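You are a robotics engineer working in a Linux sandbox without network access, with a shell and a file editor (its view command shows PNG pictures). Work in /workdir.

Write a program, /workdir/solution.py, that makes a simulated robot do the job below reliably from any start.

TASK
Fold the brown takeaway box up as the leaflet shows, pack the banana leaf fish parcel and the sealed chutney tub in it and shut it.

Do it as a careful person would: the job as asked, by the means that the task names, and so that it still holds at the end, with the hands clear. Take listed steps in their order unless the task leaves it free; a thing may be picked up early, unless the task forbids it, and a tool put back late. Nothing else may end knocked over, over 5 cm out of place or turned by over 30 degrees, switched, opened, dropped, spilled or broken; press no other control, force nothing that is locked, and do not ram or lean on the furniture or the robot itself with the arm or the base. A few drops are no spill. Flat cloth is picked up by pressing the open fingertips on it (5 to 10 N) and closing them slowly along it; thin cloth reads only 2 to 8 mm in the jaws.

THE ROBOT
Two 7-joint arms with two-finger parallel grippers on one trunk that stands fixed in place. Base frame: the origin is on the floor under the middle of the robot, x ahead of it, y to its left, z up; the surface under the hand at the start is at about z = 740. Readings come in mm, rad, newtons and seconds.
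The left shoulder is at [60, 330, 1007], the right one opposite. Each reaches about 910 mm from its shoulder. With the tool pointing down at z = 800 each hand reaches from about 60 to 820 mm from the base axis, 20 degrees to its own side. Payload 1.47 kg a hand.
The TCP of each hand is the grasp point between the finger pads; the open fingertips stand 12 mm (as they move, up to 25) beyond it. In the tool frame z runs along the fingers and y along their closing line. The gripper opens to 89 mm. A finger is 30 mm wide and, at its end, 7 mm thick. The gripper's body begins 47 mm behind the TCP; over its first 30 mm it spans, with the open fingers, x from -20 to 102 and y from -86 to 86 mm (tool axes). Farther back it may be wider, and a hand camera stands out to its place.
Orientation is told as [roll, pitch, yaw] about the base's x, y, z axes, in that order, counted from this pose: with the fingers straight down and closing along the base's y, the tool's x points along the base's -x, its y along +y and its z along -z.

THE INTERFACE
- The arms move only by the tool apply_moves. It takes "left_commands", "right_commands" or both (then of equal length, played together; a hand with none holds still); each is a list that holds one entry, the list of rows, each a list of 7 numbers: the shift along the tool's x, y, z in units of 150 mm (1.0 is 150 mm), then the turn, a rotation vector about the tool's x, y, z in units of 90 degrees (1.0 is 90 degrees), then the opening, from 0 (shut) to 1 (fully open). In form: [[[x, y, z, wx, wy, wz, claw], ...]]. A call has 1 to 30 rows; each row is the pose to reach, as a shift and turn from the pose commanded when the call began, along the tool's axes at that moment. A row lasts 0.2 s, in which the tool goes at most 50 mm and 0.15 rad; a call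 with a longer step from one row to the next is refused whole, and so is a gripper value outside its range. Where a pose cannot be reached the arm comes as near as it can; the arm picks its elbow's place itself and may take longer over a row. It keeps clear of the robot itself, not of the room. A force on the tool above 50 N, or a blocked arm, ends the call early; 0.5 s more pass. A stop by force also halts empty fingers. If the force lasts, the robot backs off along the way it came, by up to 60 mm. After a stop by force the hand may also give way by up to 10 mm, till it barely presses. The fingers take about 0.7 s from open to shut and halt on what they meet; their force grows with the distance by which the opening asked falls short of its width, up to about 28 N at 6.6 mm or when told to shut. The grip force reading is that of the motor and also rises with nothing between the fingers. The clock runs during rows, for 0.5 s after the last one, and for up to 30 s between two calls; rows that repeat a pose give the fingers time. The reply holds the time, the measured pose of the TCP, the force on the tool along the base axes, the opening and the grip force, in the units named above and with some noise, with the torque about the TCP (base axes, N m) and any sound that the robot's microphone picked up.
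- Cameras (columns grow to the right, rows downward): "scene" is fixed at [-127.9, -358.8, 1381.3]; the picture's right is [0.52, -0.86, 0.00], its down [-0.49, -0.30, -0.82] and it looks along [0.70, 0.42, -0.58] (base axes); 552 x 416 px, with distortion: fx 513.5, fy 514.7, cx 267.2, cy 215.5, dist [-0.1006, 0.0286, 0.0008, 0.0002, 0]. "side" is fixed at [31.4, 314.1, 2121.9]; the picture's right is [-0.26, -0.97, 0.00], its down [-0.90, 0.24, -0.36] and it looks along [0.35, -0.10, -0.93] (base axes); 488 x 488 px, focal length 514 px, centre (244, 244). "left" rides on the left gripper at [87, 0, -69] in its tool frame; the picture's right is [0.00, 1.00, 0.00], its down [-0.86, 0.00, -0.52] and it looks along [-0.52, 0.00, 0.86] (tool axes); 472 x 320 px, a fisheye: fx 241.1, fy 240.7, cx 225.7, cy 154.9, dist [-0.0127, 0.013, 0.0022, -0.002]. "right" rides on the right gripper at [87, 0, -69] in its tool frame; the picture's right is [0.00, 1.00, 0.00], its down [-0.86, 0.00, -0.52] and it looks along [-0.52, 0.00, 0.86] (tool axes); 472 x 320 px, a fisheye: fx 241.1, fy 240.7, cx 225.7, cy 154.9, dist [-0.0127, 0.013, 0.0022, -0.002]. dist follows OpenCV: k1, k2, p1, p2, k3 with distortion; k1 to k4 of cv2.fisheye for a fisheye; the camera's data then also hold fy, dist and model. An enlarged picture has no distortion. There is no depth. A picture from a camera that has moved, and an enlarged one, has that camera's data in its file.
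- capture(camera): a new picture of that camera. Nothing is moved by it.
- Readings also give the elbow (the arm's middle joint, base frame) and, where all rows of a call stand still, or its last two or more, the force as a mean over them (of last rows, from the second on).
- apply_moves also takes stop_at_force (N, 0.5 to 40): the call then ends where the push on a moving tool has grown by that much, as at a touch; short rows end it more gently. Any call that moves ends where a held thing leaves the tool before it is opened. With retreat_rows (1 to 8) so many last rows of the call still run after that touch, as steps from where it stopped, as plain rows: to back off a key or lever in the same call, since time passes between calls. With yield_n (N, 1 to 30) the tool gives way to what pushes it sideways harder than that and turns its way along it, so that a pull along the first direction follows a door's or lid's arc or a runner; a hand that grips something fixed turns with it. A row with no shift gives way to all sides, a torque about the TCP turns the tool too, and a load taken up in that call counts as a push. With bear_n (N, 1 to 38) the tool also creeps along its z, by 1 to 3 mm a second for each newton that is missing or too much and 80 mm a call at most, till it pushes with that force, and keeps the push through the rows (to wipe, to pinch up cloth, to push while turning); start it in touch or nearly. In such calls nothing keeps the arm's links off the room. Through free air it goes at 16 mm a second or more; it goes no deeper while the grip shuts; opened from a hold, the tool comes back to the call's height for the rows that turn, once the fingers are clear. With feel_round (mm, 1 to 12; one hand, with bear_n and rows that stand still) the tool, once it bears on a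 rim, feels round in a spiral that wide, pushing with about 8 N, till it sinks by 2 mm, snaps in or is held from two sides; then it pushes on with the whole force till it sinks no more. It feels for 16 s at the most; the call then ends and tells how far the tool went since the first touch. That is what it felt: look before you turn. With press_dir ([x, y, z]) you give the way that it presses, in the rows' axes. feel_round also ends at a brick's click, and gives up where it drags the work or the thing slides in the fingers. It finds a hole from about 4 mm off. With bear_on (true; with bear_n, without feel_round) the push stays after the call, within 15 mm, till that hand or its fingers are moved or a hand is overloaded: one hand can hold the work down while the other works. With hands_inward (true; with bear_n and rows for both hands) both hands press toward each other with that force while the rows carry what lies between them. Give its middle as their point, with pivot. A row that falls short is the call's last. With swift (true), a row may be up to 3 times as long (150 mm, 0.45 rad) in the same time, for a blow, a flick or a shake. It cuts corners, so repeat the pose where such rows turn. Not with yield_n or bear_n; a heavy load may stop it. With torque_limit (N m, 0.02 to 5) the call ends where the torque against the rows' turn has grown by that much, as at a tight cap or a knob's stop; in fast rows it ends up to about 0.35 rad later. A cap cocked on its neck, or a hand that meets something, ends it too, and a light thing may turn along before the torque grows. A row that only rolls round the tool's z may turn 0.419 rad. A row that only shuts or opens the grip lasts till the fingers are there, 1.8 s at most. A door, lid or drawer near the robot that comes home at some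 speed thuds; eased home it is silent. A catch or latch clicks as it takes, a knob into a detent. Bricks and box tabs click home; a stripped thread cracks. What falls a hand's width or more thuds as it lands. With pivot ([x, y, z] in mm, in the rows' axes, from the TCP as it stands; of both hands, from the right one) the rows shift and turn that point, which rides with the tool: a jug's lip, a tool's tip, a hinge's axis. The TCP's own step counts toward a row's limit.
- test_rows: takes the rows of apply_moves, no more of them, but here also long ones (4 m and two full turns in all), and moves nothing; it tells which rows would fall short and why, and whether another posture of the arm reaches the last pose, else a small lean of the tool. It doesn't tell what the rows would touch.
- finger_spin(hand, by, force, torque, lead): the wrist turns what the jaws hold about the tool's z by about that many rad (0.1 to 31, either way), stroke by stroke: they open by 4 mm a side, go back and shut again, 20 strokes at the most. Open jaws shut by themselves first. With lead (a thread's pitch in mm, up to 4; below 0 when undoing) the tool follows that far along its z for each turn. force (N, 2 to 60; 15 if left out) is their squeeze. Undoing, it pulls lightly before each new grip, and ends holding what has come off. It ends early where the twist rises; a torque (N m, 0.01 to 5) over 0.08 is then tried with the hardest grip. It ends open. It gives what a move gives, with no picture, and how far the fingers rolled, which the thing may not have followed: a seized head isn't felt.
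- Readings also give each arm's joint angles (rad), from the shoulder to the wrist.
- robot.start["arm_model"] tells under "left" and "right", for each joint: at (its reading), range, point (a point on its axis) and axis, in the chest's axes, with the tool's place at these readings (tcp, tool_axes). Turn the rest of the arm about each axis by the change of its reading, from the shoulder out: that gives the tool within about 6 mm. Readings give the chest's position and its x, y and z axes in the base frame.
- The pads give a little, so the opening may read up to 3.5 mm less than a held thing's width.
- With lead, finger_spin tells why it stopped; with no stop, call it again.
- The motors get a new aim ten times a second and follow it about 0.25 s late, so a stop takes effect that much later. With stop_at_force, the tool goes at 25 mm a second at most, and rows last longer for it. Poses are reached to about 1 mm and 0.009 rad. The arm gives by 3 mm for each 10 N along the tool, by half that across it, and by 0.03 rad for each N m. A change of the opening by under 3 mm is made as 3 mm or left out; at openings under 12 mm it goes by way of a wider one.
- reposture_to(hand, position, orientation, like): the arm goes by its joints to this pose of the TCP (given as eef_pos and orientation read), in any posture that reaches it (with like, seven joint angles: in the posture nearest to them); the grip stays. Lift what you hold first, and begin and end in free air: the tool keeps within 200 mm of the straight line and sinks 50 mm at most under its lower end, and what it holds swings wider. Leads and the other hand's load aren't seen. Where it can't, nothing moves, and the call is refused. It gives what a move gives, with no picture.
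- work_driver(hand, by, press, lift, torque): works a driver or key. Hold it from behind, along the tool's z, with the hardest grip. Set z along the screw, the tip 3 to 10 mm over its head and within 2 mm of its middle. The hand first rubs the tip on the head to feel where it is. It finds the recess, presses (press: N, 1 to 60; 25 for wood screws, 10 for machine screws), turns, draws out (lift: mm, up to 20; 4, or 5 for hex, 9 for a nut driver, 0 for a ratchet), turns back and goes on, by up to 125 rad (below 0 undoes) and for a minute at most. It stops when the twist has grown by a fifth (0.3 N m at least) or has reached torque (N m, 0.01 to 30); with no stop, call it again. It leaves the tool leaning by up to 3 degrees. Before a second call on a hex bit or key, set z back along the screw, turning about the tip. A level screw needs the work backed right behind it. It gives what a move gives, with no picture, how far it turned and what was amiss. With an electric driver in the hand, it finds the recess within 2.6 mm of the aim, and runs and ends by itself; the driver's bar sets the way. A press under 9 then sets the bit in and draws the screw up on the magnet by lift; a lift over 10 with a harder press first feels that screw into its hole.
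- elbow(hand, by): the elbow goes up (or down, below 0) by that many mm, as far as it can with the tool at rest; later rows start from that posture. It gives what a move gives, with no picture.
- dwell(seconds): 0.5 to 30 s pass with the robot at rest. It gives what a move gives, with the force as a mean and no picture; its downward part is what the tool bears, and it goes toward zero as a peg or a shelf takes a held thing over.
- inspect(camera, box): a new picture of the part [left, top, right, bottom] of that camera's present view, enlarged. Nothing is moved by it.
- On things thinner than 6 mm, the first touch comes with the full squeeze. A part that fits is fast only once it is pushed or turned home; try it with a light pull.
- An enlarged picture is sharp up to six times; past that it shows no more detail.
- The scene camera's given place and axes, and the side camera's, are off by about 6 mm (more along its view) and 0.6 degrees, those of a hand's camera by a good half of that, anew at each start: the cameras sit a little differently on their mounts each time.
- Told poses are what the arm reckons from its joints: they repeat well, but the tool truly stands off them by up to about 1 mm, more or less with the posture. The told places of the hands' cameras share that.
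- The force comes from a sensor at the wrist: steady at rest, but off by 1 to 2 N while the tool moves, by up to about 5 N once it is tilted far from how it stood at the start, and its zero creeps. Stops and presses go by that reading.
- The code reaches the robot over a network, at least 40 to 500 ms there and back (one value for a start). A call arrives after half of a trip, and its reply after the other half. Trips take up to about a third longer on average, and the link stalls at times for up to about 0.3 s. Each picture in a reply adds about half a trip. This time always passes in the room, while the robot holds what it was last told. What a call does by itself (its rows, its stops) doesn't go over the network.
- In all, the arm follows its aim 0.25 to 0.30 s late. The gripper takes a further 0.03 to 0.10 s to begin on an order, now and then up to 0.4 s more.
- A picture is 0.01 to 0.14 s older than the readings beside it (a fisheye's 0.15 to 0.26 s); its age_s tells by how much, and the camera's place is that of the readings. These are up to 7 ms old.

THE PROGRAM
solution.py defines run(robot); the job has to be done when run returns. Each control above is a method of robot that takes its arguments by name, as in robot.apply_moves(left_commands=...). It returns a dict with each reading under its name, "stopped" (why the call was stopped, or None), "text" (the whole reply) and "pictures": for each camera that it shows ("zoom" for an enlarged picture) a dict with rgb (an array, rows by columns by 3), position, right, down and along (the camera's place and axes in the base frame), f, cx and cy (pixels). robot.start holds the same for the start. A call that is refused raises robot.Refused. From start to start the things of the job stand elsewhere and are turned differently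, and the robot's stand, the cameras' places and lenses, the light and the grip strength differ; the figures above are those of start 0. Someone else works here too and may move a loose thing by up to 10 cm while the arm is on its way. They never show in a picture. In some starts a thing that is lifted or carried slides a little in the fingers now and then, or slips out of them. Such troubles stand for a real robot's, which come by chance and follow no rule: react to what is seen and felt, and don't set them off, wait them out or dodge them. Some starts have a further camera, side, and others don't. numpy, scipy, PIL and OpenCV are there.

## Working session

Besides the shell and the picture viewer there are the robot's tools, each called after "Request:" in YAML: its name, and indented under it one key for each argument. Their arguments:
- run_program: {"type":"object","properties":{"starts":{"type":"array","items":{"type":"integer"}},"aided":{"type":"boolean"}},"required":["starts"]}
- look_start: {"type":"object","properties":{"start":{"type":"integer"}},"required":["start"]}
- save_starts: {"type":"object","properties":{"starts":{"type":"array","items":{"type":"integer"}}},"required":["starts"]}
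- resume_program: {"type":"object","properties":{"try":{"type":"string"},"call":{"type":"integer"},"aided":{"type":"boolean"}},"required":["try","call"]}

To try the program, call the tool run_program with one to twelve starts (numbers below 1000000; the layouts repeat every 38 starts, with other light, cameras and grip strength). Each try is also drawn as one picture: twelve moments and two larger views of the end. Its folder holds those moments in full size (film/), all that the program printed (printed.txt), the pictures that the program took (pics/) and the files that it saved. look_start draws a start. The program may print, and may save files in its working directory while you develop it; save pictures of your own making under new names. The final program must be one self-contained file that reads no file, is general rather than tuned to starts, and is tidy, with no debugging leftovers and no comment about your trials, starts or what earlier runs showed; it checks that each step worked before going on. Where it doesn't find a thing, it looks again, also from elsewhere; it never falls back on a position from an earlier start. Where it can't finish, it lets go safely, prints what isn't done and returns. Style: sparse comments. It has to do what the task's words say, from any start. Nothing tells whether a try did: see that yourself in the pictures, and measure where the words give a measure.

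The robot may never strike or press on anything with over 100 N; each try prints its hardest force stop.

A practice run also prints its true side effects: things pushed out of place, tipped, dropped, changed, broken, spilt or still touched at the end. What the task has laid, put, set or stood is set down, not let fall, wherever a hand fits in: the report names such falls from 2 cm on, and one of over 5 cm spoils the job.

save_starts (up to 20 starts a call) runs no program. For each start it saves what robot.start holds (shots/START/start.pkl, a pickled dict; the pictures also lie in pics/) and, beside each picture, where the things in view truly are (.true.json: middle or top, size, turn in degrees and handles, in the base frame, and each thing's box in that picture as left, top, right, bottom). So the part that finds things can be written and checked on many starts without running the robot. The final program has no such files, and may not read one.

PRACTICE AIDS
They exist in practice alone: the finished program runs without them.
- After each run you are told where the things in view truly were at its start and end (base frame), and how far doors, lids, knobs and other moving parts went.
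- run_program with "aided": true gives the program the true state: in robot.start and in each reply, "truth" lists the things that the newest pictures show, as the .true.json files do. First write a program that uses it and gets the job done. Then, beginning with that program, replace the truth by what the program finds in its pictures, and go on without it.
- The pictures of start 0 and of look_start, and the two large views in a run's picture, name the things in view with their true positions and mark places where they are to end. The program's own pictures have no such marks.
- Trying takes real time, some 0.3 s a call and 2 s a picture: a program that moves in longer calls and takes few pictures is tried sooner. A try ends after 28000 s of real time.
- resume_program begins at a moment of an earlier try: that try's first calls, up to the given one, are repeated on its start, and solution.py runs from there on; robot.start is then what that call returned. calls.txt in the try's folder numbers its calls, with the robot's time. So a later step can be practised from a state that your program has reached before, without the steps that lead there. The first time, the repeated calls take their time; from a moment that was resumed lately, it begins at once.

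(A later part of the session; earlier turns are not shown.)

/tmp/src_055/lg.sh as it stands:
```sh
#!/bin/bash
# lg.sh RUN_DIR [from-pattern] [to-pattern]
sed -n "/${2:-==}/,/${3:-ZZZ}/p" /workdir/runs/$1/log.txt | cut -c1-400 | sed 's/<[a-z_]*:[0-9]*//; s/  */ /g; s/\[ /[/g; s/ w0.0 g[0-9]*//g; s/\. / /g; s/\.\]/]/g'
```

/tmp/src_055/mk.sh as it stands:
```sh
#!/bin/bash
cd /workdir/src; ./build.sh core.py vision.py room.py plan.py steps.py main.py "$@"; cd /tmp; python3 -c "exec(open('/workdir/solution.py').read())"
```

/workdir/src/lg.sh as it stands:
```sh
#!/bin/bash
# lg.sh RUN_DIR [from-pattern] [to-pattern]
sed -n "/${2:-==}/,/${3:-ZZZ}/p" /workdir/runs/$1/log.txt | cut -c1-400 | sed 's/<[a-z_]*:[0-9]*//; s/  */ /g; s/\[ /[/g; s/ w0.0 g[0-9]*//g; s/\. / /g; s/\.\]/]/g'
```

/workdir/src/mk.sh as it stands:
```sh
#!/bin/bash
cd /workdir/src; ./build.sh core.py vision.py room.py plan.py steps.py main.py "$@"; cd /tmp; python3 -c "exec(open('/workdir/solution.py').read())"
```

```bash
cd /workdir; src/mk.sh x_log.py; wc -l solution.py; cat /tmp/lib.py; cat /tmp/ed.py
```

```text
1339 solution.py
import pickle, sys, numpy as np, cv2, os
src=''.join(open('/workdir/src/'+f).read()+'\n\n' for f in ('core.py','vision.py','room.py','plan.py','steps.py','main.py'))
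exec(src)
np.set_printoptions(precision=1,suppress=True,linewidth=200)
def load(run):
    out=[]; f=open('/workdir/runs/%s/shots.pkl'%run,'rb')
    while True:
        try: out.append(pickle.load(f))
        except EOFError: return out
def mk(s,fix=None): return Shot(s['pic'],s['tool'],s['width'],s['fix'] if fix is None else fix)
def tpose(T):
    b=T.get('brown takeaway box')
    if not b: return None
    yaw=b['yaw']
    for n,k in (('lid',0),('back wall',0),('front wall',180)):
        n='brown takeaway box '+n
        if n in T:
            a=T[n]['axis']; y=np.degrees(np.arctan2(a[1],a[0]))+k; yaw=yaw+wrap(y-yaw); break
    return vec(*b['centre'][:2],yaw)
def draw(shot,frame,edges,k=3,col=(255,0,0),im=None):
    if im is None: im=cv2.resize(shot.camera['rgb'],None,fx=k,fy=k,interpolation=cv2.INTER_CUBIC)
    for a,b,z in edges:
        d=(b-a)/norm(b-a); outside=(frame.local(shot.position)-a)@(d[1],-d[0],0)>0
        run=np.linspace(a,b,12)+(0,0,0 if outside else z)
        for p in shot.project(frame.world(run)): cv2.circle(im,tuple(np.int32((p+.5)*k)),1,col,-1)
    return im
def save(n,im): cv2.imwrite(n,im[...,::-1])
class F:
    def __init__(s,n): s.n='/workdir/src/'+n; s.s=open(s.n).read()
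    def sub(s,a,b):
        assert s.s.count(a)==1,(s.s.count(a),a); s.s=s.s.replace(a,b); s.w()
    def between(s,a,b,new):
        i=s.s.index(a); j=s.s.index(b,i) if b else len(s.s); s.s=s.s[:i]+new+s.s[j:]; s.w()
    def w(s): open(s.n,'w').write(s.s)
core,vision,room,plan,steps,main,xl=map(F,'core.py vision.py room.py plan.py steps.py main.py x_log.py'.split())
```

Request:
run_program:
  starts: [9,0,22,15]
  aided: true

```text
start 9: the program ran to its end; ended at 937 s after 325 calls; force stops 0; side effects: none; picture: runs/057_start9/film.png
truly, at the start (base frame, mm): brown takeaway box middle [529.0, 219.0, 741.0], turned -123.0 degrees; banana leaf fish parcel middle [551.0, -130.0, 758.0], turned 92.0 degrees; brown takeaway box inside top [531.0, 218.0, 743.0], turned -123.0 degrees; sealed chutney tub middle [647.0, -126.0, 760.0], turned 92.0 degrees; small steel tray middle [587.0, -129.0, 746.0], turned 92.0 degrees; brown takeaway box right front ear middle [367.0, 178.0, 741.0], turned to -0.0 degrees (shut 90.0, open 0.0); brown takeaway box right back ear middle [554.0, 55.0, 741.0], turned to 0.0 degrees (shut 90.0, open 0.0); brown takeaway box front wall middle [436.0, 281.0, 741.0], turned to -0.0 degrees (shut 90.0, open 0.0); brown takeaway box wall top middle [412.0, 297.0, 741.0], turned to -0.0 degrees (shut 90.0, open 0.0); brown takeaway box inner wall middle [389.0, 312.0, 741.0], turned to -0.0 degrees (shut 90.0, open 0.0); brown takeaway box right lid wing middle [651.0, 2.0, 741.0], turned to 0.0 degrees (shut 90.0, open 0.0); brown takeaway box right side middle [461.0, 116.0, 741.0], turned to 0.0 degrees (shut 90.0, open 0.0); brown takeaway box left front ear middle [504.0, 385.0, 741.0], turned to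 -0.0 degrees (shut 90.0, open 0.0); brown takeaway box left side middle [598.0, 323.0, 741.0], turned to 0.0 degrees (shut 90.0, open 0.0); brown takeaway box back wall middle [623.0, 158.0, 741.0], turned to -0.0 degrees (shut 90.0, open 0.0); brown takeaway box lid middle [711.0, 99.0, 741.0], turned to 0.0 degrees (shut 90.0, open 0.0)
truly, at the end (base frame, mm): brown takeaway box middle [403.0, 81.0, 741.0], turned -78.0 degrees; banana leaf fish parcel middle [400.0, 117.0, 757.0], turned 102.0 degrees; brown takeaway box inside top [405.0, 81.0, 743.0], turned -78.0 degrees; sealed chutney tub middle [418.0, 36.0, 759.0], turned 93.0 degrees; brown takeaway box left lid wing middle [388.0, 174.0, 772.0], turned to 90.1 degrees (shut 90.0, open 0.0); brown takeaway box left side middle [383.0, 178.0, 767.0], turned to 89.4 degrees (shut 90.0, open 0.0); brown takeaway box left front ear middle [307.0, 132.0, 767.0], turned to 89.6 degrees (shut 90.0, open 0.0); brown takeaway box wall top middle [321.0, 63.0, 792.0], turned to 86.9 degrees (shut 90.0, open 0.0); brown takeaway box lid middle [410.0, 82.0, 791.0], turned to 92.6 degrees (shut 90.0, open 0.0); brown takeaway box lid flap middle [330.0, 65.0, 771.0], turned to 87.0 degrees (shut 90.0, open 0.0)
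truly, parts that move: brown takeaway box right front ear turns from 90 (shut) to 0 (open) degrees: -0 at the start, -36.8 to 141.9 on the way, 89.6 at the end; brown takeaway box right back ear turns from 90 (shut) to 0 (open) degrees: 0 at the start, -36.7 to 142.9 on the way, 89.4 at the end; brown takeaway box front wall turns from 90 (shut) to 0 (open) degrees: -0 at the start, -0 to 90.7 on the way, 89.4 at the end; brown takeaway box wall top turns from 90 (shut) to 0 (open) degrees: -0 at the start, -0 to 98.4 on the way, 86.9 at the end; brown takeaway box inner wall turns from 90 (shut) to 0 (open) degrees: -0 at the start, -0 to 108.6 on the way, 92.3 at the end; brown takeaway box right lid wing turns from 90 (shut) to 0 (open) degrees: 0 at the start, 0 to 157 on the way, 92.4 at the end; brown takeaway box right side turns from 90 (shut) to 0 (open) degrees: 0 at the start, 0 to 148.8 on the way, 89.7 at the end; brown takeaway box left front ear turns from 90 (shut) to 0 (open) degrees: -0 at the start, -27.7 to 145.6 on the way, 89.6 at the end

start 0: the program ran to its end; ended at 952 s after 326 calls; force stops 0; side effects: none; picture: runs/057_start0/film.png
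truly, at the start (base frame, mm): brown takeaway box middle [445.0, 88.0, 741.0], turned -76.0 degrees; banana leaf fish parcel middle [596.0, -158.0, 758.0], turned -8.0 degrees; brown takeaway box inside top [447.0, 88.0, 743.0], turned -76.0 degrees; sealed chutney tub middle [582.0, -253.0, 760.0], turned -8.0 degrees; small steel tray middle [591.0, -194.0, 746.0], turned -8.0 degrees; brown takeaway box right side middle [474.0, -33.0, 741.0], turned to 0.0 degrees (shut 90.0, open 0.0); brown takeaway box right front ear middle [365.0, -60.0, 741.0], turned to -0.0 degrees (shut 90.0, open 0.0); brown takeaway box left side middle [415.0, 208.0, 741.0], turned to 0.0 degrees (shut 90.0, open 0.0); brown takeaway box left back ear middle [524.0, 234.0, 741.0], turned to 0.0 degrees (shut 90.0, open 0.0); brown takeaway box left front ear middle [306.0, 181.0, 741.0], turned to -0.0 degrees (shut 90.0, open 0.0); brown takeaway box right back ear middle [582.0, -7.0, 741.0], turned to 0.0 degrees (shut 90.0, open 0.0); brown takeaway box back wall middle [553.0, 114.0, 741.0], turned to -0.0 degrees (shut 90.0, open 0.0); brown takeaway box front wall middle [336.0, 61.0, 741.0], turned to -0.0 degrees (shut 90.0, open 0.0); brown takeaway box wall top middle [309.0, 54.0, 741.0], turned to -0.0 degrees (shut 90.0, open 0.0); brown takeaway box inner wall middle [282.0, 48.0, 741.0], turned to -0.0 degrees (shut 90.0, open 0.0); brown takeaway box left lid wing middle [633.0, 251.0, 741.0], turned to 0.0 degrees (shut 90.0, open 0.0)
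truly, at the end (base frame, mm): brown takeaway box middle [410.0, 62.0, 741.0], turned -82.0 degrees; banana leaf fish parcel middle [408.0, 97.0, 757.0], turned 98.0 degrees; brown takeaway box inside top [411.0, 62.0, 743.0], turned -82.0 degrees; sealed chutney tub middle [422.0, 21.0, 759.0], turned -4.0 degrees; brown takeaway box lid flap middle [337.0, 51.0, 813.0], turned to 88.9 degrees (shut 90.0, open 0.0); brown takeaway box wall top middle [327.0, 50.0, 792.0], turned to 86.6 degrees (shut 90.0, open 0.0); brown takeaway box front wall middle [324.0, 49.0, 767.0], turned to 89.4 degrees (shut 90.0, open 0.0); brown takeaway box inner wall middle [331.0, 50.0, 767.0], turned to 92.6 degrees (shut 90.0, open 0.0); brown takeaway box left front ear middle [317.0, 119.0, 767.0], turned to 89.6 degrees (shut 90.0, open 0.0); brown takeaway box right front ear middle [337.0, -20.0, 767.0], turned to 89.6 degrees (shut 90.0, open 0.0); brown takeaway box lid middle [421.0, 63.0, 812.0], turned to 79.3 degrees (shut 90.0, open 0.0); brown takeaway box left lid wing middle [399.0, 156.0, 794.0], turned to 90.2 degrees (shut 90.0, open 0.0); brown takeaway box right lid wing middle [426.0, -30.0, 794.0], turned to 93.6 degrees (shut 90.0, open 0.0); brown takeaway box left side middle [395.0, 160.0, 767.0], turned to 89.4 degrees (shut 90.0, open 0.0); brown takeaway box right side middle [424.0, -37.0, 767.0], turned to 89.1 degrees (shut 90.0, open 0.0); brown takeaway box back wall middle [497.0, 75.0, 767.0], turned to 86.1 degrees (shut 90.0, open 0.0)
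truly, parts that move: brown takeaway box right side turns from 90 (shut) to 0 (open) degrees: 0 at the start, 0 to 145.7 on the way, 89.1 at the end; brown takeaway box right front ear turns from 90 (shut) to 0 (open) degrees: -0 at the start, -26.5 to 146.6 on the way, 89.6 at the end; brown takeaway box left side turns from 90 (shut) to 0 (open) degrees: 0 at the start, 0 to 146.8 on the way, 89.4 at the end; brown takeaway box left back ear turns from 90 (shut) to 0 (open) degrees: 0 at the start, -27.9 to 144.8 on the way, 89.3 at the end; brown takeaway box left front ear turns from 90 (shut) to 0 (open) degrees: -0 at the start, -27.9 to 144.5 on the way, 89.6 at the end; brown takeaway box right back ear turns from 90 (shut) to 0 (open) degrees: 0 at the start, -26.5 to 143.7 on the way, 89.3 at the end; brown takeaway box back wall turns from 90 (shut) to 0 (open) degrees: -0 at the start, -0.2 to 90.5 on the way, 86.1 at the end; brown takeaway box front wall turns from 90 (shut) to 0 (open) degrees: -0 at the start, -0 to 90.6 on the way, 89.4 at the end
lid: the lid is caught
lid: an arm could not follow its path
lid: an arm could not follow its path

start 22: the program ran to its end; ended at 466 s after 171 calls; force stops 0; side effects: fish box is still touched; picture: runs/057_start22/film.png
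truly, at the start (base frame, mm): brown takeaway box middle [522.0, 165.0, 741.0], turned -87.0 degrees; banana leaf fish parcel middle [359.0, -66.0, 758.0], turned 22.0 degrees; brown takeaway box inside top [524.0, 165.0, 743.0], turned -87.0 degrees; sealed chutney tub middle [395.0, -155.0, 760.0], turned 22.0 degrees; small steel tray middle [372.0, -100.0, 746.0], turned 22.0 degrees; brown takeaway box right front ear middle [417.0, 35.0, 741.0], turned to -0.0 degrees (shut 90.0, open 0.0); brown takeaway box right side middle [529.0, 41.0, 741.0], turned to 0.0 degrees (shut 90.0, open 0.0); brown takeaway box front wall middle [411.0, 159.0, 741.0], turned to -0.0 degrees (shut 90.0, open 0.0); brown takeaway box wall top middle [382.0, 157.0, 741.0], turned to -0.0 degrees (shut 90.0, open 0.0); brown takeaway box left front ear middle [403.0, 283.0, 741.0], turned to -0.0 degrees (shut 90.0, open 0.0); brown takeaway box inner wall middle [355.0, 156.0, 741.0], turned to -0.0 degrees (shut 90.0, open 0.0); brown takeaway box right back ear middle [640.0, 47.0, 741.0], turned to 0.0 degrees (shut 90.0, open 0.0); brown takeaway box left side middle [516.0, 289.0, 741.0], turned to 0.0 degrees (shut 90.0, open 0.0); brown takeaway box back wall middle [634.0, 171.0, 741.0], turned to -0.0 degrees (shut 90.0, open 0.0); brown takeaway box left back ear middle [627.0, 294.0, 741.0], turned to 0.0 degrees (shut 90.0, open 0.0); brown takeaway box right lid wing middle [750.0, 63.0, 741.0], turned to 0.0 degrees (shut 90.0, open 0.0)
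truly, at the end (base frame, mm): brown takeaway box middle [443.0, 141.0, 741.0], turned -85.0 degrees; banana leaf fish parcel middle [359.0, -66.0, 758.0], turned 22.0 degrees; brown takeaway box inside top [444.0, 141.0, 743.0], turned -85.0 degrees; sealed chutney tub middle [395.0, -155.0, 760.0], turned 22.0 degrees; brown takeaway box left back ear middle [523.0, 220.0, 768.0], turned to 84.3 degrees (shut 90.0, open 0.0); brown takeaway box back wall middle [554.0, 150.0, 741.0], turned to 0.2 degrees (shut 90.0, open 0.0); brown takeaway box inner wall middle [329.0, 132.0, 804.0], turned to 26.4 degrees (shut 90.0, open 0.0); brown takeaway box left side middle [435.0, 241.0, 767.0], turned to 87.4 degrees (shut 90.0, open 0.0); brown takeaway box wall top middle [319.0, 131.0, 778.0], turned to 46.3 degrees (shut 90.0, open 0.0); brown takeaway box right back ear middle [534.0, 76.0, 768.0], turned to 84.7 degrees (shut 90.0, open 0.0); brown takeaway box front wall middle [337.0, 133.0, 758.0], turned to 41.5 degrees (shut 90.0, open 0.0); brown takeaway box right front ear middle [364.0, 63.0, 769.0], turned to 86.7 degrees (shut 90.0, open 0.0); brown takeaway box left front ear middle [352.0, 205.0, 768.0], turned to 85.5 degrees (shut 90.0, open 0.0); brown takeaway box right side middle [451.0, 41.0, 767.0], turned to 85.9 degrees (shut 90.0, open 0.0); brown takeaway box lid middle [660.0, 159.0, 742.0], turned to -0.1 degrees (shut 90.0, open 0.0); brown takeaway box left lid wing middle [654.0, 273.0, 742.0], turned to 0.0 degrees (shut 90.0, open 0.0)
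truly, parts that move: brown takeaway box right front ear turns from 90 (shut) to 0 (open) degrees: -0 at the start, -24 to 147.3 on the way, 86.7 at the end; brown takeaway box right side turns from 90 (shut) to 0 (open) degrees: 0 at the start, 0 to 144.8 on the way, 85.9 at the end; brown takeaway box front wall turns from 90 (shut) to 0 (open) degrees: -0 at the start, -0 to 90.6 on the way, 41.5 at the end; brown takeaway box wall top turns from 90 (shut) to 0 (open) degrees: -0 at the start, -0 to 98.5 on the way, 46.3 at the end; brown takeaway box left front ear turns from 90 (shut) to 0 (open) degrees: -0 at the start, -29.4 to 145.1 on the way, 85.5 at the end; brown takeaway box inner wall turns from 90 (shut) to 0 (open) degrees: -0 at the start, -0 to 59 on the way, 26.4 at the end; brown takeaway box right back ear turns from 90 (shut) to 0 (open) degrees: 0 at the start, -24 to 143.4 on the way, 84.7 at the end; brown takeaway box left side turns from 90 (shut) to 0 (open) degrees: 0 at the start, 0 to 147.1 on the way, 87.4 at the end
front roll: an arm could not follow its path
front roll: an arm could not follow its path
front roll: an arm could not follow its path

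start 15: the program ran to its end; ended at 935 s after 335 calls; force stops 0; side effects: none; picture: runs/057_start15/film.png
truly, at the start (base frame, mm): brown takeaway box middle [458.0, 126.0, 741.0], turned 33.0 degrees; banana leaf fish parcel middle [515.0, -230.0, 758.0], turned 11.0 degrees; brown takeaway box inside top [457.0, 127.0, 743.0], turned 33.0 degrees; sealed chutney tub middle [535.0, -324.0, 760.0], turned 11.0 degrees; small steel tray middle [523.0, -266.0, 746.0], turned 11.0 degrees; brown takeaway box back wall middle [397.0, 220.0, 741.0], turned to -0.0 degrees (shut 90.0, open 0.0); brown takeaway box left side middle [353.0, 59.0, 741.0], turned to 0.0 degrees (shut 90.0, open 0.0); brown takeaway box right side middle [562.0, 193.0, 741.0], turned to -0.0 degrees (shut 90.0, open 0.0); brown takeaway box left back ear middle [293.0, 152.0, 741.0], turned to 0.0 degrees (shut 90.0, open 0.0); brown takeaway box right back ear middle [502.0, 286.0, 741.0], turned to 0.0 degrees (shut 90.0, open 0.0); brown takeaway box front wall middle [518.0, 31.0, 741.0], turned to -0.0 degrees (shut 90.0, open 0.0); brown takeaway box wall top middle [533.0, 8.0, 741.0], turned to -0.0 degrees (shut 90.0, open 0.0); brown takeaway box lid middle [340.0, 309.0, 741.0], turned to 0.0 degrees (shut 90.0, open 0.0); brown takeaway box left front ear middle [414.0, -36.0, 741.0], turned to -0.0 degrees (shut 90.0, open 0.0); brown takeaway box right front ear middle [623.0, 98.0, 741.0], turned to -0.0 degrees (shut 90.0, open 0.0); brown takeaway box inner wall middle [548.0, -16.0, 741.0], turned to 0.0 degrees (shut 90.0, open 0.0)
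truly, at the end (base frame, mm): brown takeaway box middle [406.0, 61.0, 741.0], turned -82.0 degrees; banana leaf fish parcel middle [406.0, 97.0, 757.0], turned 97.0 degrees; brown takeaway box inside top [407.0, 62.0, 743.0], turned -82.0 degrees; sealed chutney tub middle [416.0, 15.0, 759.0], turned 12.0 degrees; brown takeaway box left side middle [392.0, 160.0, 767.0], turned to 89.4 degrees (shut 90.0, open 0.0); brown takeaway box left lid wing middle [397.0, 155.0, 771.0], turned to 89.9 degrees (shut 90.0, open 0.0); brown takeaway box left front ear middle [313.0, 119.0, 767.0], turned to 89.6 degrees (shut 90.0, open 0.0); small steel tray middle [523.0, -266.0, 746.0], turned 11.0 degrees; brown takeaway box left back ear middle [479.0, 143.0, 767.0], turned to 89.5 degrees (shut 90.0, open 0.0); brown takeaway box wall top middle [323.0, 50.0, 792.0], turned to 85.5 degrees (shut 90.0, open 0.0)
truly, parts that move: brown takeaway box back wall turns from 90 (shut) to 0 (open) degrees: -0 at the start, -1 to 90.5 on the way, 87.5 at the end; brown takeaway box left side turns from 90 (shut) to 0 (open) degrees: 0 at the start, 0 to 146.2 on the way, 89.4 at the end; brown takeaway box right side turns from 90 (shut) to 0 (open) degrees: -0 at the start, -0 to 145.8 on the way, 89.4 at the end; brown takeaway box left back ear turns from 90 (shut) to 0 (open) degrees: 0 at the start, -27.9 to 144.6 on the way, 89.5 at the end; brown takeaway box right back ear turns from 90 (shut) to 0 (open) degrees: 0 at the start, -26.8 to 143.7 on the way, 89.4 at the end; brown takeaway box front wall turns from 90 (shut) to 0 (open) degrees: -0 at the start, -0 to 90.7 on the way, 89.4 at the end; brown takeaway box wall top turns from 90 (shut) to 0 (open) degrees: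 -0 at the start, -0 to 98.4 on the way, 85.5 at the end; brown takeaway box lid turns from 90 (shut) to 0 (open) degrees: 0 at the start, -7.2 to 93.1 on the way, 93.1 at the end
```

```bash
cd /workdir; src/lg.sh 057_start0 '== lid' 'ZZZ' | head -80; echo; echo ======; src/lg.sh 057_start22 '== front roll' 'ZZZ' | head -70
```

```text
== lid t=885.1
 892 posture right el 41(1.1,0.7) -15(0.2,2.6) -> el 41(1.1,0.7) -2(0.1,2.6)
 895 lid:1057 L[0 305.1 199.3] F[0.4 0.2 0.1] R[-0 -109.8 90 ] F[0.3 0.5 -0.7] el 41(1.1,0.7) -3(0.1,2.8)
 896 lid:1058 R[-0.6 -95 29.5] F[-0.1 -0.4 -0.3] 
 903 lid:1059 L[-0.2 13.8 159.5] F[0.6 1.4 0.5] 
 905 lid:1061 R[-0.4 -135.7 89.6] F[0.3 0.2 -0.4] 
 908 lid:1062 L[-0.4 47.2 74.9] F[0.8 1.4 1.3] 
 913 lid:1065 R[0.1 -78.5 58.7] F[0.9 -1.2 -0.1] 
 915 lid:1069 L[0.1 45.7 70 ] F[0.5 1.9 4.2] 
 917 lid:1069 L[0.3 45.6 69.3] F[-3.4 2.6 13.5] 
 919 lid:1069 L[0.5 45.7 69.1] F[-5.1 1.7 21.9] 
 FAILED the lid is caught
 921 back_off:1186 L[-0.1 43.2 128.7] F[0.2 0.2 0 ] 
 924 back_off:1186 R[-0.5 -79.1 129.1] F[0.4 0.2 -0.7] 
 931 look:772 el 82(1.1,2.7) 213(-0.5,1.8)
 fit #42 [410.3 63.4 -84.3] sup 15 moved [8.6 3.3 -2.3] err [0.3 1.4 -2.9] BW=86 IW=92 L=79 LBE=89 LF=88 LLW=90 LS=89 RBE=89 RFE=89 RLW=93 RS=89 WT=86 
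 !! ['left hand out of reach, approached as far as the arm can: row 15 (row 15: the arm is stretched; short by 6.0 mm and 0.035 rad)'] [0.197, 1.161, 1.002, 0.356, -0.909, 1.772, 0.635] [0.967, -0.225, 0.14, 2.051, -0.201, 1.178, 2.639]
 FAILED an arm could not follow its path
 !! ['left hand out of reach, approached as far as the arm can: row 4 (row 4: the arm is stretched; short by 8.0 mm and 0.0 rad)'] [0.171, 1.126, 0.96, 0.415, -0.855, 1.756, 0.646] [0.967, -0.225, 0.14, 2.051, -0.201, 1.178, 2.639]
 939 back_off:1186 L[-0 297.6 208.2] F[0.6 0.2 0.2] 
 945 look:772 el 71(1.0,2.7) 207(-0.5,1.8)
 fit #43 [408.2 63.3 -84.2] sup 14 moved [-2 -0.1 0 ] err [-1.8 1.3 -2.9] BW=86 IW=92 L=79 LBE=89 LF=88 LLW=90 LS=89 RBE=89 RFE=89 RLW=93 RS=89 WT=86 
 !! ['left hand out of reach, approached as far as the arm can: row 5 (row 5: the arm is stretched; short by 3.0 mm and 0.0 rad)'] [0.216, 1.133, 0.773, 0.37, -0.702, 1.73, 0.571] [0.881, 0.024, 0.209, 2.417, -0.417, 0.593, 2.892]
 952 lid:1057 L[-1.1 304.1 200.2] F[0.4 0.3 0 ] R[-0.6 -109.9 90 ] F[0.3 0.4 -0.5] el 1(0.8,0.6) -2(0.2,2.9)
 FAILED an arm could not follow its path

======
== front roll t=285.8
 carry [450 140 -86] ('left', -99, 0, 180) edge 198 outline 23 hand 96
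 292 arrange:834 L[-99.8 -0.8 74.8] F[-0.1 -0.1 -0.1] w40.5 g0 R[628.8 -136.9 299.4] F[0.4 0 -0.1] el 24(-0.5,0.2) 177(-0.5,1.7)
 293 pinch:813 L[-99.8 -0 20 ] F[-0.2 -0.1 -0.2] w40.5 g0 
 294 pinch:814 L[-99.7 0 19.6] F[-0.1 -0.2 -0.3] w2.7 g25 
 300 arrange:836 L[-31 21.6 19.7] F[-0.2 -0.3 -0.1] w2.7 g25 
 302 unpinch:818 L[-99.5 -0 79.9] F[-0.2 -0.2 -0.2] w34.0 g0 
 308 look:772 el -30(-0.3,2.2) 177(-0.5,1.7)
 fit #15 [450.5 140 -85.7] sup 53 moved [0.5 -0 0.3] err [2.5 -0 0.3] LBE=84 LFE=85 LS=87 RBE=84 RFE=86 RS=85 
 320 posture right el -9(-0.4,1.9) 98(-1.4,-1.7) -> el -10(-0.4,1.9) 1(-0.1,-2.0)
 322 hold_base:933 L[-35 49.8 80.3] F[0.5 -0.5 0.5] R[14.3 -216.5 79.6] F[0.2 0.2 0.2] el -21(-0.3,1.8) -2(-0.0,-2.0)
 324 hold:798 L[-35 50.6 4 ] F[0.2 -0.8 2.4] 
 326 hold:803 L[-35.3 50.8 2.8] F[0.1 0.2 25.1] 
 328 touch_down:790 L[-35.3 50.8 2.8] F[0.1 0.1 25 ] R[13.8 -216.5 -0.1] F[1.8 -0.2 3.7] 
 330 roll_front:952 L[-35.3 50.9 2.8] F[0.1 0.9 24.3] R[13.3 -208.6 0.3] F[3 -14.1 7.4] 
 333 roll_front:956 L[-35 51.5 2.8] F[0.5 1.5 24.3] R[14.6 -195.1 48.1] F[0.3 -5.4 0.4] 
 337 wait L[-35 51.5 2.8] F[0.4 1.6 24.1] R[14.7 -194.7 48.4] F[0.3 -5.4 0.8]
 339 roll_front:959 L[-35 51.5 2.8] F[0.5 1.5 24.4] R[14.2 -216.5 2.7] F[0.3 -0.1 0.1] 
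 344 roll_front:960 L[-35.1 51.7 2.8] F[0.4 1.9 24 ] R[13 -139.1 74.4] F[0 -4 2.4] 
 347 roll_front:964 L[-35.1 51.7 2.8] F[0.4 1.7 24.2] R[14.2 -75.8 85 ] F[0.2 -1 1.2] 
 348 roll_front:964 L[-35.1 51.7 2.8] F[0.3 2 23.9] R[14 -61 66.5] F[0.8 -1.2 3.6] 
 350 roll_front:964 L[-35.1 51.7 2.8] F[0.4 1.9 23.6] R[11.9 -46.2 47.9] F[1 -2.6 7.9] 
 351 roll_front:964 L[-35.1 51.7 2.8] F[0.5 1.7 24.2] R[12.5 -40 29.9] F[-0.2 1.2 5.9] 
 352 roll_front:964 L[-35.1 51.6 2.8] F[0.5 1.6 24.3] R[13.4 -49.9 17.4] F[-0.5 2.6 3.7] 
 359 wait L[-35 51.5 2.8] F[0.4 1.4 24.3] R[13.8 -50.2 16.8] F[-0.3 2.1 3.1]
 !! ['right hand out of reach, approached as far as the arm can: row 5 (row 5: the arm would meet the other arm; short by 10.0 mm and 0.0 rad)'] [0.588, 0.49, -0.316, 2.004, 0.3, 0.922, 1.723] [0.986, 0.316, 0.0, 1.899, 0.003, 0.925, -2.234]
 361 roll_front:968 L[-35 51.5 2.8] F[0.4 1.4 24.3] R[14.3 -95.5 115.1] F[0.7 -0.2 -0.1] 
 FAILED an arm could not follow its path
 !! ['right hand out of reach, approached as far as the arm can: row 4 (row 4: the arm would meet the other arm; short by 13.0 mm and 0.0 rad)'] [0.588, 0.49, -0.316, 2.004, 0.3, 0.922, 1.723] [0.986, 0.316, 0.0, 1.899, 0.003, 0.925, -2.234]
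 362 back_off:1186 L[-35 51.5 2.8] F[0.4 1.4 24.3] R[14.2 -95.4 115 ] F[0.5 -0 -0.2] 
 373 look:772 el -27(-0.2,2.2) 22(-0.1,1.2)
 fit #17 [446.6 141.3 -85.6] sup 35 moved [-3.9 1.3 0.1] err [0.6 1.3 -0.2] FW=51 IW=32 LBE=84 LFE=85 LS=87 RBE=84 RFE=86 RS=86 WT=57 
 384 hold_base:933 L[-35.6 50.2 80.2] F[0.7 -0.1 0 ] R[14.6 -215.9 80.9] F[0.6 0.2 -0.3] el -22(-0.4,1.8) -0(-0.0,-2.0)
 386 hold:798 L[-35.4 50.6 3.9] F[0.3 -0.8 2.2] 
 388 hold:803 L[-35.1 50.6 2.9] F[0 -1 25.8] 
 390 touch_down:790 L[-35 50.6 2.9] F[-0.1 -1 25.8] R[14.4 -216.1 -0.1] F[0.2 1 2 ] 
 392 roll_front:952 L[-35 50.6 2.9] F[-0.1 -0.9 25.7] R[15.1 -198.3 -0 ] F[0.1 0.1 0 ] 
 397 roll_front:960 L[-35 50.6 2.9] F[0 -1 25.9] R[15.4 -134 74.9] F[0.6 -0 -0.3] 
 399 roll_front:964 L[-35 50.6 2.9] F[0 -1 25.7] R[14.7 -72.6 86.3] F[0.1 -0 -0.3] 
 401 roll_front:964 L[-35 50.6 2.9] F[0.1 -1 25.7] R[14.9 -58.2 65.5] F[0.5 0.2 -0.3] 
 402 roll_front:964 L[-35 50.6 2.9] F[0 -1 25.9] R[14.7 -43.4 43.8] F[0.4 0.2 -0.2] 
 404 roll_front:964 L[-35 50.6 2.9] F[0.2 -0.9 25.9] R[15 -40.3 25.9] F[0.5 0.1 -0.2] 
 405 roll_front:964 L[-35 50.6 2.9] F[0 -1.1 26 ] R[14.8 -50.9 15.1] F[0.3 0.1 0 ] 
 412 wait L[-35 50.7 2.9] F[0.2 -0.8 25.6] R[14.8 -50.8 15.2] F[0.6 0.4 -0.3]
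 !! ['right hand out of reach, approached as far as the arm can: row 5 (row 5: the arm would meet the other arm; short by 10.0 mm and 0.0 rad)'] [0.585, 0.476, -0.314, 2.025, 0.3, 0.913, 1.726] [1.086, 0.314, -0.103, 1.901, 0.044, 0.929, -2.258]
 413 roll_front:968 L[-35 50.7 2.9] F[0.1 -0.7 25.5] R[15.4 -94.5 115.7] F[0.6 0.1 -0.6] 
 FAILED an arm could not follow its path
 !! ['right hand out of reach, approached as far as the arm can: row 4 (row 4: the arm would meet the other arm; short by 14.0 mm and 0.0 rad)'] [0.585, 0.476, -0.314, 2.025, 0.3, 0.913, 1.726] [1.086, 0.314, -0.105, 1.901, 0.044, 0.929, -2.258]
 415 back_off:1186 L[-35 50.7 2.9] F[0 -0.9 25.6] R[15.4 -94.4 115.6] F[0.8 0 -0.3] 
 426 look:772 el -31(-0.3,2.2) 40(-0.1,1.3)
 fit #19 [444.3 142.6 -85.6] sup 36 moved [-2.3 1.3 -0 ] err [1.3 1.6 -0.2] FW=40 IW=27 LBE=84 LFE=85 LS=87 RBE=84 RFE=86 RS=85 WT=46 
 436 hold_base:933 L[-35.2 50.3 80.7] F[0.6 -0.3 0.1] R[14.8 -215.4 79.7] F[0.5 -0 0 ] el -24(-0.4,1.8) -9(-0.2,-2.0)
 439 hold:798 L[-35.5 50.7 4.1] F[0.5 -0.3 1.4] 
 441 hold:803 L[-35.4 50.5 2.9] F[0.2 -0.1 25.6] 
 443 touch_down:790 L[-35.4 50.5 2.9] F[0.2 -0.1 25.5] R[14.5 -215.8 -0.1] F[2 0 3.5] 
 445 roll_front:952 L[-35.4 50.5 2.9] F[0.2 -0.1 25.6] R[14.8 -198.5 -0 ] F[0.3 -1.6 2.2] 
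 449 roll_front:960 L[-35.4 50.5 2.9] F[0.2 -0.2 25.5] R[14.8 -133.6 74.1] F[0.1 0.1 -0.2] 
 452 roll_front:964 L[-35.4 50.5 2.9] F[0.2 -0.3 25.7] R[14.8 -72.7 85.6] F[0.3 0.2 -0.1] 
 454 roll_front:964 L[-35.4 50.5 2.9] F[0.3 -0.3 25.8] R[15.3 -58 64.2] F[0.2 -0 -0.4] 
 455 roll_front:964 L[-35.4 50.5 2.9] F[0.2 -0.3 25.7] R[15.2 -43.1 43.5] F[0.1 0.1 0 ] 
 456 roll_front:964 L[-35.4 50.5 2.9] F[0.1 -0.2 25.5] R[14.3 -39.9 25.3] F[0.6 -0 -0.4] 
 458 roll_front:964 L[-35.4 50.5 2.9] F[0.3 -0.1 25.5] R[14.7 -50.6 14.5] F[0.6 0.2 -0.2] 
 464 wait L[-35.4 50.5 2.9] F[0.2 -0.2 25.6] R[14.7 -50.4 14.7] F[0.6 0.1 -0.1]
 !! ['right hand out of reach, approached as far as the arm can: row 5 (row 5: the arm would meet the other arm; short by 15.0 mm and 0.0 rad)'] [0.604, 0.475, -0.335, 2.033, 0.309, 0.913, 1.714] [1.166, 0.33, -0.185, 1.902, 0.073, 0.918, -2.274]
 466 roll_front:968 L[-35.4 50.5 2.9] F[0.1 -0.1 25.6] R[14.8 -93.3 109.7] F[0.4 -0 -0.4] 
 FAILED an arm could not follow its path
```

View /workdir/runs/057_start9/film.png

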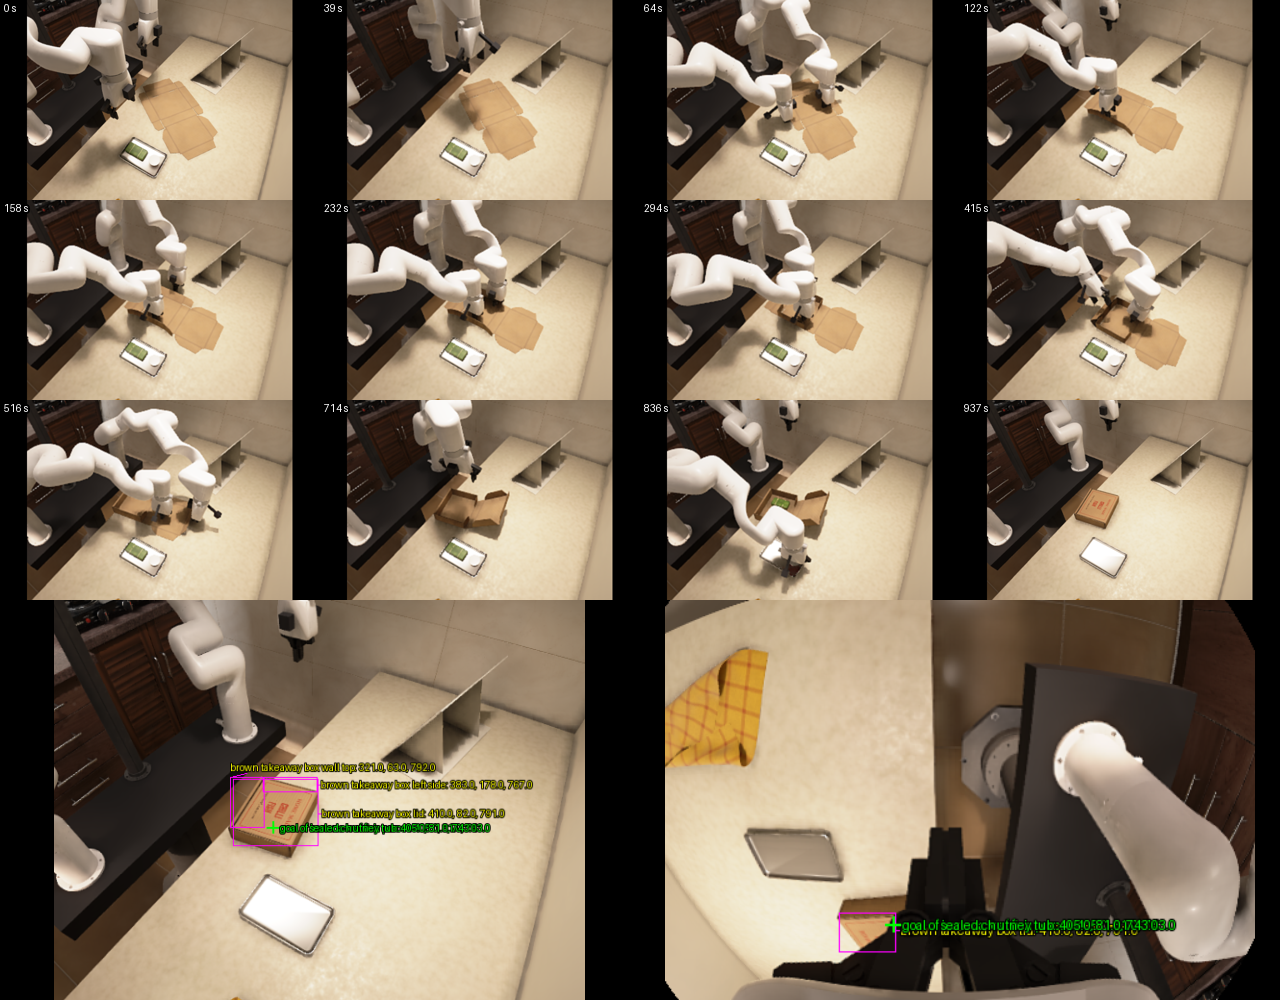

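```bash
cd /workdir; for s in 0 9 15; do echo "#### $s"; src/lg.sh 057_start$s | grep -E '^==|fit|find|FAILED|!!|carry|HELP' | cut -c1-220 | sed -n '/== front wall/,$p'; done
```

```text
#### 0
== front wall t=425.1
 !! ['heard: click, click']
 fit #19 [550.3 78.1 -89.6] sup 69 moved [0.1 -0.7 0.6] err [1.3 -1.9 0.4] FW=89 IW=90 LBE=85 LFE=89 LS=89 RBE=85 RFE=89 RS=89 WT=88 
== flap t=478.8
 carry [340 80 -78] ('left', 0, -83, -90) edge 298 outline 32 hand 44
 fit #21 [340.2 81.6 -77.9] sup 72 moved [0.2 1.6 0.1] err [1.2 -0.4 0 ] FW=89 IW=91 LBE=85 LFE=89 LS=89 RBE=85 RFE=89 RS=89 WT=87 
 fit #23 [339.4 80.1 -77.4] sup 52 moved [-0.8 -1.5 0.5] err [0.4 -0.9 0.5] FW=89 IW=91 LBE=85 LFE=89 LS=89 RBE=85 RFE=89 RS=89 WT=87 
== left wing t=544.8
 fit #25 [338.9 80.3 -77.6] sup 32 moved [-0.6 0.2 -0.2] err [0.9 -0.7 0.3] FW=89 IW=91 LBE=85 LFE=89 LS=89 RBE=85 RFE=89 RS=89 WT=87 
== right wing t=595.7
 fit #27 [338.6 79.8 -77.6] sup 35 moved [-0.3 -0.5 -0 ] err [0.6 -1.2 -0.3] FW=89 IW=91 LBE=85 LFE=89 LS=89 RBE=85 RFE=89 RLW=94 RS=89 WT=87 
== back wall t=646.7
 fit #29 [338.3 80.4 -77.5] sup 34 moved [-0.3 0.6 0.1] err [0.3 -0.6 0.4] BW=39 IW=91 L=-2 LBE=85 LF=59 LLW=90 LS=89 RBE=85 RFE=89 RLW=94 RS=89 WT=87 
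== parcel t=705.9
 carry [400 60 -82] ('left', 0, -83, -90) edge 298 outline 66 hand 42
 fit #31 [401 59.9 -82.1] sup 34 moved [1 -0.1 -0.1] err [-0 -0.1 -0.1] BW=37 IW=92 L=-1 LBE=85 LF=59 LLW=90 LS=89 RBE=85 RFE=89 RLW=94 RS=89 WT=86 
 find parcel #34 3 [592.5 -159.7 168.7] err (array([-3.5, -1.7]), -3) [596.0, -158.0, 758.0]
 find parcel #35 1 [597.4 -161.6 171.3] err (array([1.4, -3.6]), -1) [596.0, -158.0, 758.0]
 fit #36 [401.4 60 -82.1] sup 38 moved [0.4 0.2 0 ] err [0.4 -1 -0.1] BW=37 IW=92 L=-1 LBE=85 LF=59 LLW=90 LS=89 RBE=85 RFE=89 RLW=94 RS=89 WT=86 
 find parcel #36 1 [400.4 95.3 97.6] err (array([0.4, -0.7]), 0) [400.0, 96.0, 757.0]
== tub t=810.9
 find tub #39 3 [583 -256 0] err (array([1., -3]), 8) [582.0, -253.0, 760.0]
 find tub #40 1 [585 -256 0] err (array([3., -3]), 8) [582.0, -253.0, 760.0]
 fit #41 [401.6 60.1 -82 ] sup 34 moved [0.3 0.1 0.1] err [0.6 -0.9 -0.1] BW=37 IW=92 L=-1 LBE=85 LF=59 LLW=90 LS=89 RBE=85 RFE=89 RLW=94 RS=89 WT=86 
 find tub #41 1 [413.6 18.1 0 ] err (array([-0.4, -1.9]), 4) [414.0, 20.0, 759.0]
== lid t=885.1
 FAILED the lid is caught
 fit #42 [410.3 63.4 -84.3] sup 15 moved [8.6 3.3 -2.3] err [0.3 1.4 -2.9] BW=86 IW=92 L=79 LBE=89 LF=88 LLW=90 LS=89 RBE=89 RFE=89 RLW=93 RS=89 WT=86 
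 !! ['left hand out of reach, approached as far as the arm can: row 15 (row 15: the arm is stretched; short by 6.0 mm and 0.035 rad)'] [0.197, 1.161, 1.002, 0.356, -0.909, 1.772, 0.635] [0.967, -0.225, 0.14, 2.051, -0.20
 FAILED an arm could not follow its path
 !! ['left hand out of reach, approached as far as the arm can: row 4 (row 4: the arm is stretched; short by 8.0 mm and 0.0 rad)'] [0.171, 1.126, 0.96, 0.415, -0.855, 1.756, 0.646] [0.967, -0.225, 0.14, 2.051, -0.201, 1.
 fit #43 [408.2 63.3 -84.2] sup 14 moved [-2 -0.1 0 ] err [-1.8 1.3 -2.9] BW=86 IW=92 L=79 LBE=89 LF=88 LLW=90 LS=89 RBE=89 RFE=89 RLW=93 RS=89 WT=86 
 !! ['left hand out of reach, approached as far as the arm can: row 5 (row 5: the arm is stretched; short by 3.0 mm and 0.0 rad)'] [0.216, 1.133, 0.773, 0.37, -0.702, 1.73, 0.571] [0.881, 0.024, 0.209, 2.417, -0.417, 0.5
 FAILED an arm could not follow its path
#### 9
== front wall t=404.1
 !! ['heard: click, click']
 fit #19 [551.4 82.2 -89.5] sup 53 moved [1 0.1 0.4] err [0.4 0.2 -0 ] FW=89 IW=92 LBE=86 LFE=89 LS=89 RBE=84 RFE=89 RS=89 WT=87 
== flap t=458.7
 carry [370 110 -82] ('left', 0, -83, -90) edge 298 outline 26 hand 80
 fit #21 [370.3 110 -81.8] sup 75 moved [0.3 0 0.2] err [0.3 0 0.1] FW=89 IW=92 LBE=86 LFE=89 LS=89 RBE=84 RFE=89 RS=89 WT=87 
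 fit #23 [368.1 107.7 -81.3] sup 48 moved [-2.2 -2.4 0.5] err [0.1 -0.3 0.1] FW=89 IW=92 LBE=86 LFE=89 LS=89 RBE=84 RFE=89 RS=89 WT=87 
== left wing t=527.4
 fit #25 [367.7 106.6 -81.3] sup 39 moved [-0.3 -1 0 ] err [-0.3 -0.4 0.1] FW=89 IW=92 LBE=86 LFE=89 LS=89 RBE=84 RFE=89 RS=89 WT=87 
== right wing t=583.3
 fit #27 [366.2 106.2 -81.2] sup 37 moved [-1.6 -0.4 0.1] err [-0.8 -0.8 0.2] FW=89 IW=92 LBE=86 LFE=89 LS=89 RBE=84 RFE=89 RLW=93 RS=89 WT=87 
== back wall t=634.1
 fit #29 [366.7 106.8 -80.9] sup 36 moved [0.6 0.6 0.3] err [-0.3 -1.2 -0.1] BW=39 IW=92 L=-1 LBE=86 LF=59 LLW=90 LS=89 RBE=85 RFE=89 RLW=93 RS=89 WT=86 
== parcel t=693.2
 carry [400 80 -78] ('left', 0, -83, -90) edge 298 outline 65 hand 66
 fit #31 [400.2 79.4 -78.1] sup 36 moved [0.2 -0.6 -0.1] err [0.2 -0.6 0.3] BW=37 IW=92 L=-1 LBE=86 LF=59 LLW=90 LS=89 RBE=85 RFE=89 RLW=93 RS=89 WT=86 
 find parcel #34 3 [549.8 -131 92.7] err (array([-1.2, -1 ]), 1) [551.0, -130.0, 758.0]
 find parcel #35 1 [550.8 -130.2 91.8] err (array([-0.2, -0.2]), 0) [551.0, -130.0, 758.0]
 fit #36 [400 79.4 -78.2] sup 37 moved [-0.2 0.1 -0 ] err [-0 -0.6 0.3] BW=37 IW=92 L=-1 LBE=86 LF=59 LLW=90 LS=89 RBE=85 RFE=89 RLW=93 RS=89 WT=86 
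 find parcel #36 1 [397.1 116.5 101.3] err (array([0.1, 0.5]), -1) [397.0, 116.0, 757.0]
== tub t=791.1
 find tub #39 3 [645 -124 0] err (array([-2., 2]), 88) [647.0, -126.0, 760.0]
 find tub #40 1 [647 -128 0] err (array([0., -2]), 88) [647.0, -126.0, 760.0]
 fit #41 [399.7 79.5 -78.4] sup 37 moved [-0.3 0.1 -0.2] err [-0.3 -0.5 0.1] BW=37 IW=92 L=-1 LBE=86 LF=59 LLW=90 LS=89 RBE=85 RFE=89 RLW=93 RS=89 WT=86 
 find tub #41 1 [413.7 35.5 0 ] err (array([-1.3, -0.5]), 87) [415.0, 36.0, 759.0]
== lid t=864.2
 fit #42 [405.2 81 -78.2] sup 37 moved [5.5 1.5 0.1] err [2.2 0 0.2] BW=87 IW=92 L=92 LBE=89 LF=87 LLW=90 LS=89 RBE=89 RFE=89 RLW=92 RS=89 WT=86 
#### 15
== front wall t=414.6
 !! ['stopped in row 6 (right hand): the held thing left the tool; the commanded pose is now the measured one']
 !! ['heard: click, click']
 fit #20 [552.1 70.5 -90.4] sup 80 moved [1 0 -0.7] err [0.1 -0.5 -0.4] FW=89 IW=92 LBE=85 LFE=89 LS=89 RBE=84 RFE=89 RS=89 WT=87 
== flap t=466.8
 carry [350 80 -86] ('left', 0, -83, -90) edge 298 outline 18 hand 72
 fit #22 [351.5 78.9 -86.2] sup 76 moved [1.5 -1.1 -0.2] err [0.5 -1.1 -0.2] FW=89 IW=92 LBE=85 LFE=89 LS=89 RBE=84 RFE=89 RS=89 WT=86 
 fit #24 [349.2 77 -85.6] sup 51 moved [-2.3 -1.9 0.6] err [0.2 -1 -0.2] FW=89 IW=92 LBE=85 LFE=89 LS=89 RBE=84 RFE=89 RS=89 WT=86 
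== left wing t=534.9
 fit #26 [349.1 77.3 -85.7] sup 35 moved [-0.1 0.2 -0.1] err [0.1 0.3 -0.3] FW=89 IW=92 LBE=85 LFE=89 LS=89 RBE=84 RFE=89 RS=89 WT=86 
== right wing t=581.2
 fit #28 [348.9 77 -85.6] sup 35 moved [-0.2 -0.2 0.1] err [-0.1 0 -0.2] FW=89 IW=92 LBE=85 LFE=89 LS=89 RBE=84 RFE=89 RLW=91 RS=89 WT=86 
== back wall t=632.7
 fit #30 [349.3 76.2 -85.8] sup 37 moved [0.4 -0.8 -0.2] err [0.3 -0.8 -0.4] BW=38 IW=93 L=-2 LBE=85 LF=57 LLW=89 LS=89 RBE=85 RFE=89 RLW=91 RS=89 WT=85 
== parcel t=690.5
 carry [400 60 -82] ('left', 0, -83, -90) edge 298 outline 113 hand 71
 fit #32 [400.6 60.5 -82.2] sup 33 moved [0.6 0.5 -0.2] err [-0.4 -0.5 -0.3] BW=36 IW=93 L=-1 LBE=85 LF=57 LLW=89 LS=89 RBE=85 RFE=89 RLW=91 RS=89 WT=85 
 find parcel #35 3 [516.5 -235.4 11.7] err (array([1.5, -5.4]), 1) [515.0, -230.0, 758.0]
 find parcel #36 1 [519.5 -228.2 11.3] err (array([4.5, 1.8]), 0) [515.0, -230.0, 758.0]
 fit #37 [400.9 60.7 -82.2] sup 32 moved [0.3 0.2 0 ] err [-0.1 -0.3 -0.2] BW=36 IW=93 L=-1 LBE=85 LF=57 LLW=89 LS=89 RBE=85 RFE=89 RLW=91 RS=89 WT=85 
 find parcel #37 1 [402.1 95.7 97.6] err (array([1.1, -0.3]), 0) [401.0, 96.0, 757.0]
== tub t=789.4
 find tub #40 3 [535 -324 0] err (array([0., 0]), -11) [535.0, -324.0, 760.0]
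 find tub #41 1 [539 -320 0] err (array([4., 4]), -11) [535.0, -324.0, 760.0]
 fit #42 [400.4 60.7 -82.3] sup 38 moved [-0.5 0 -0.1] err [-0.6 -0.3 -0.3] BW=36 IW=93 L=-1 LBE=85 LF=57 LLW=89 LS=89 RBE=85 RFE=89 RLW=91 RS=89 WT=85 
 find tub #42 1 [410.4 12.7 0 ] err (array([-1.6, -1.3]), -12) [412.0, 14.0, 759.0]
== lid t=861.1
 fit #43 [408.1 59.8 -82.1] sup 36 moved [7.6 -0.9 0.2] err [2.1 -1.2 -0.1] BW=87 IW=93 L=93 LBE=89 LF=86 LLW=89 LS=89 RBE=89 RFE=89 RLW=91 RS=89 WT=85 
```

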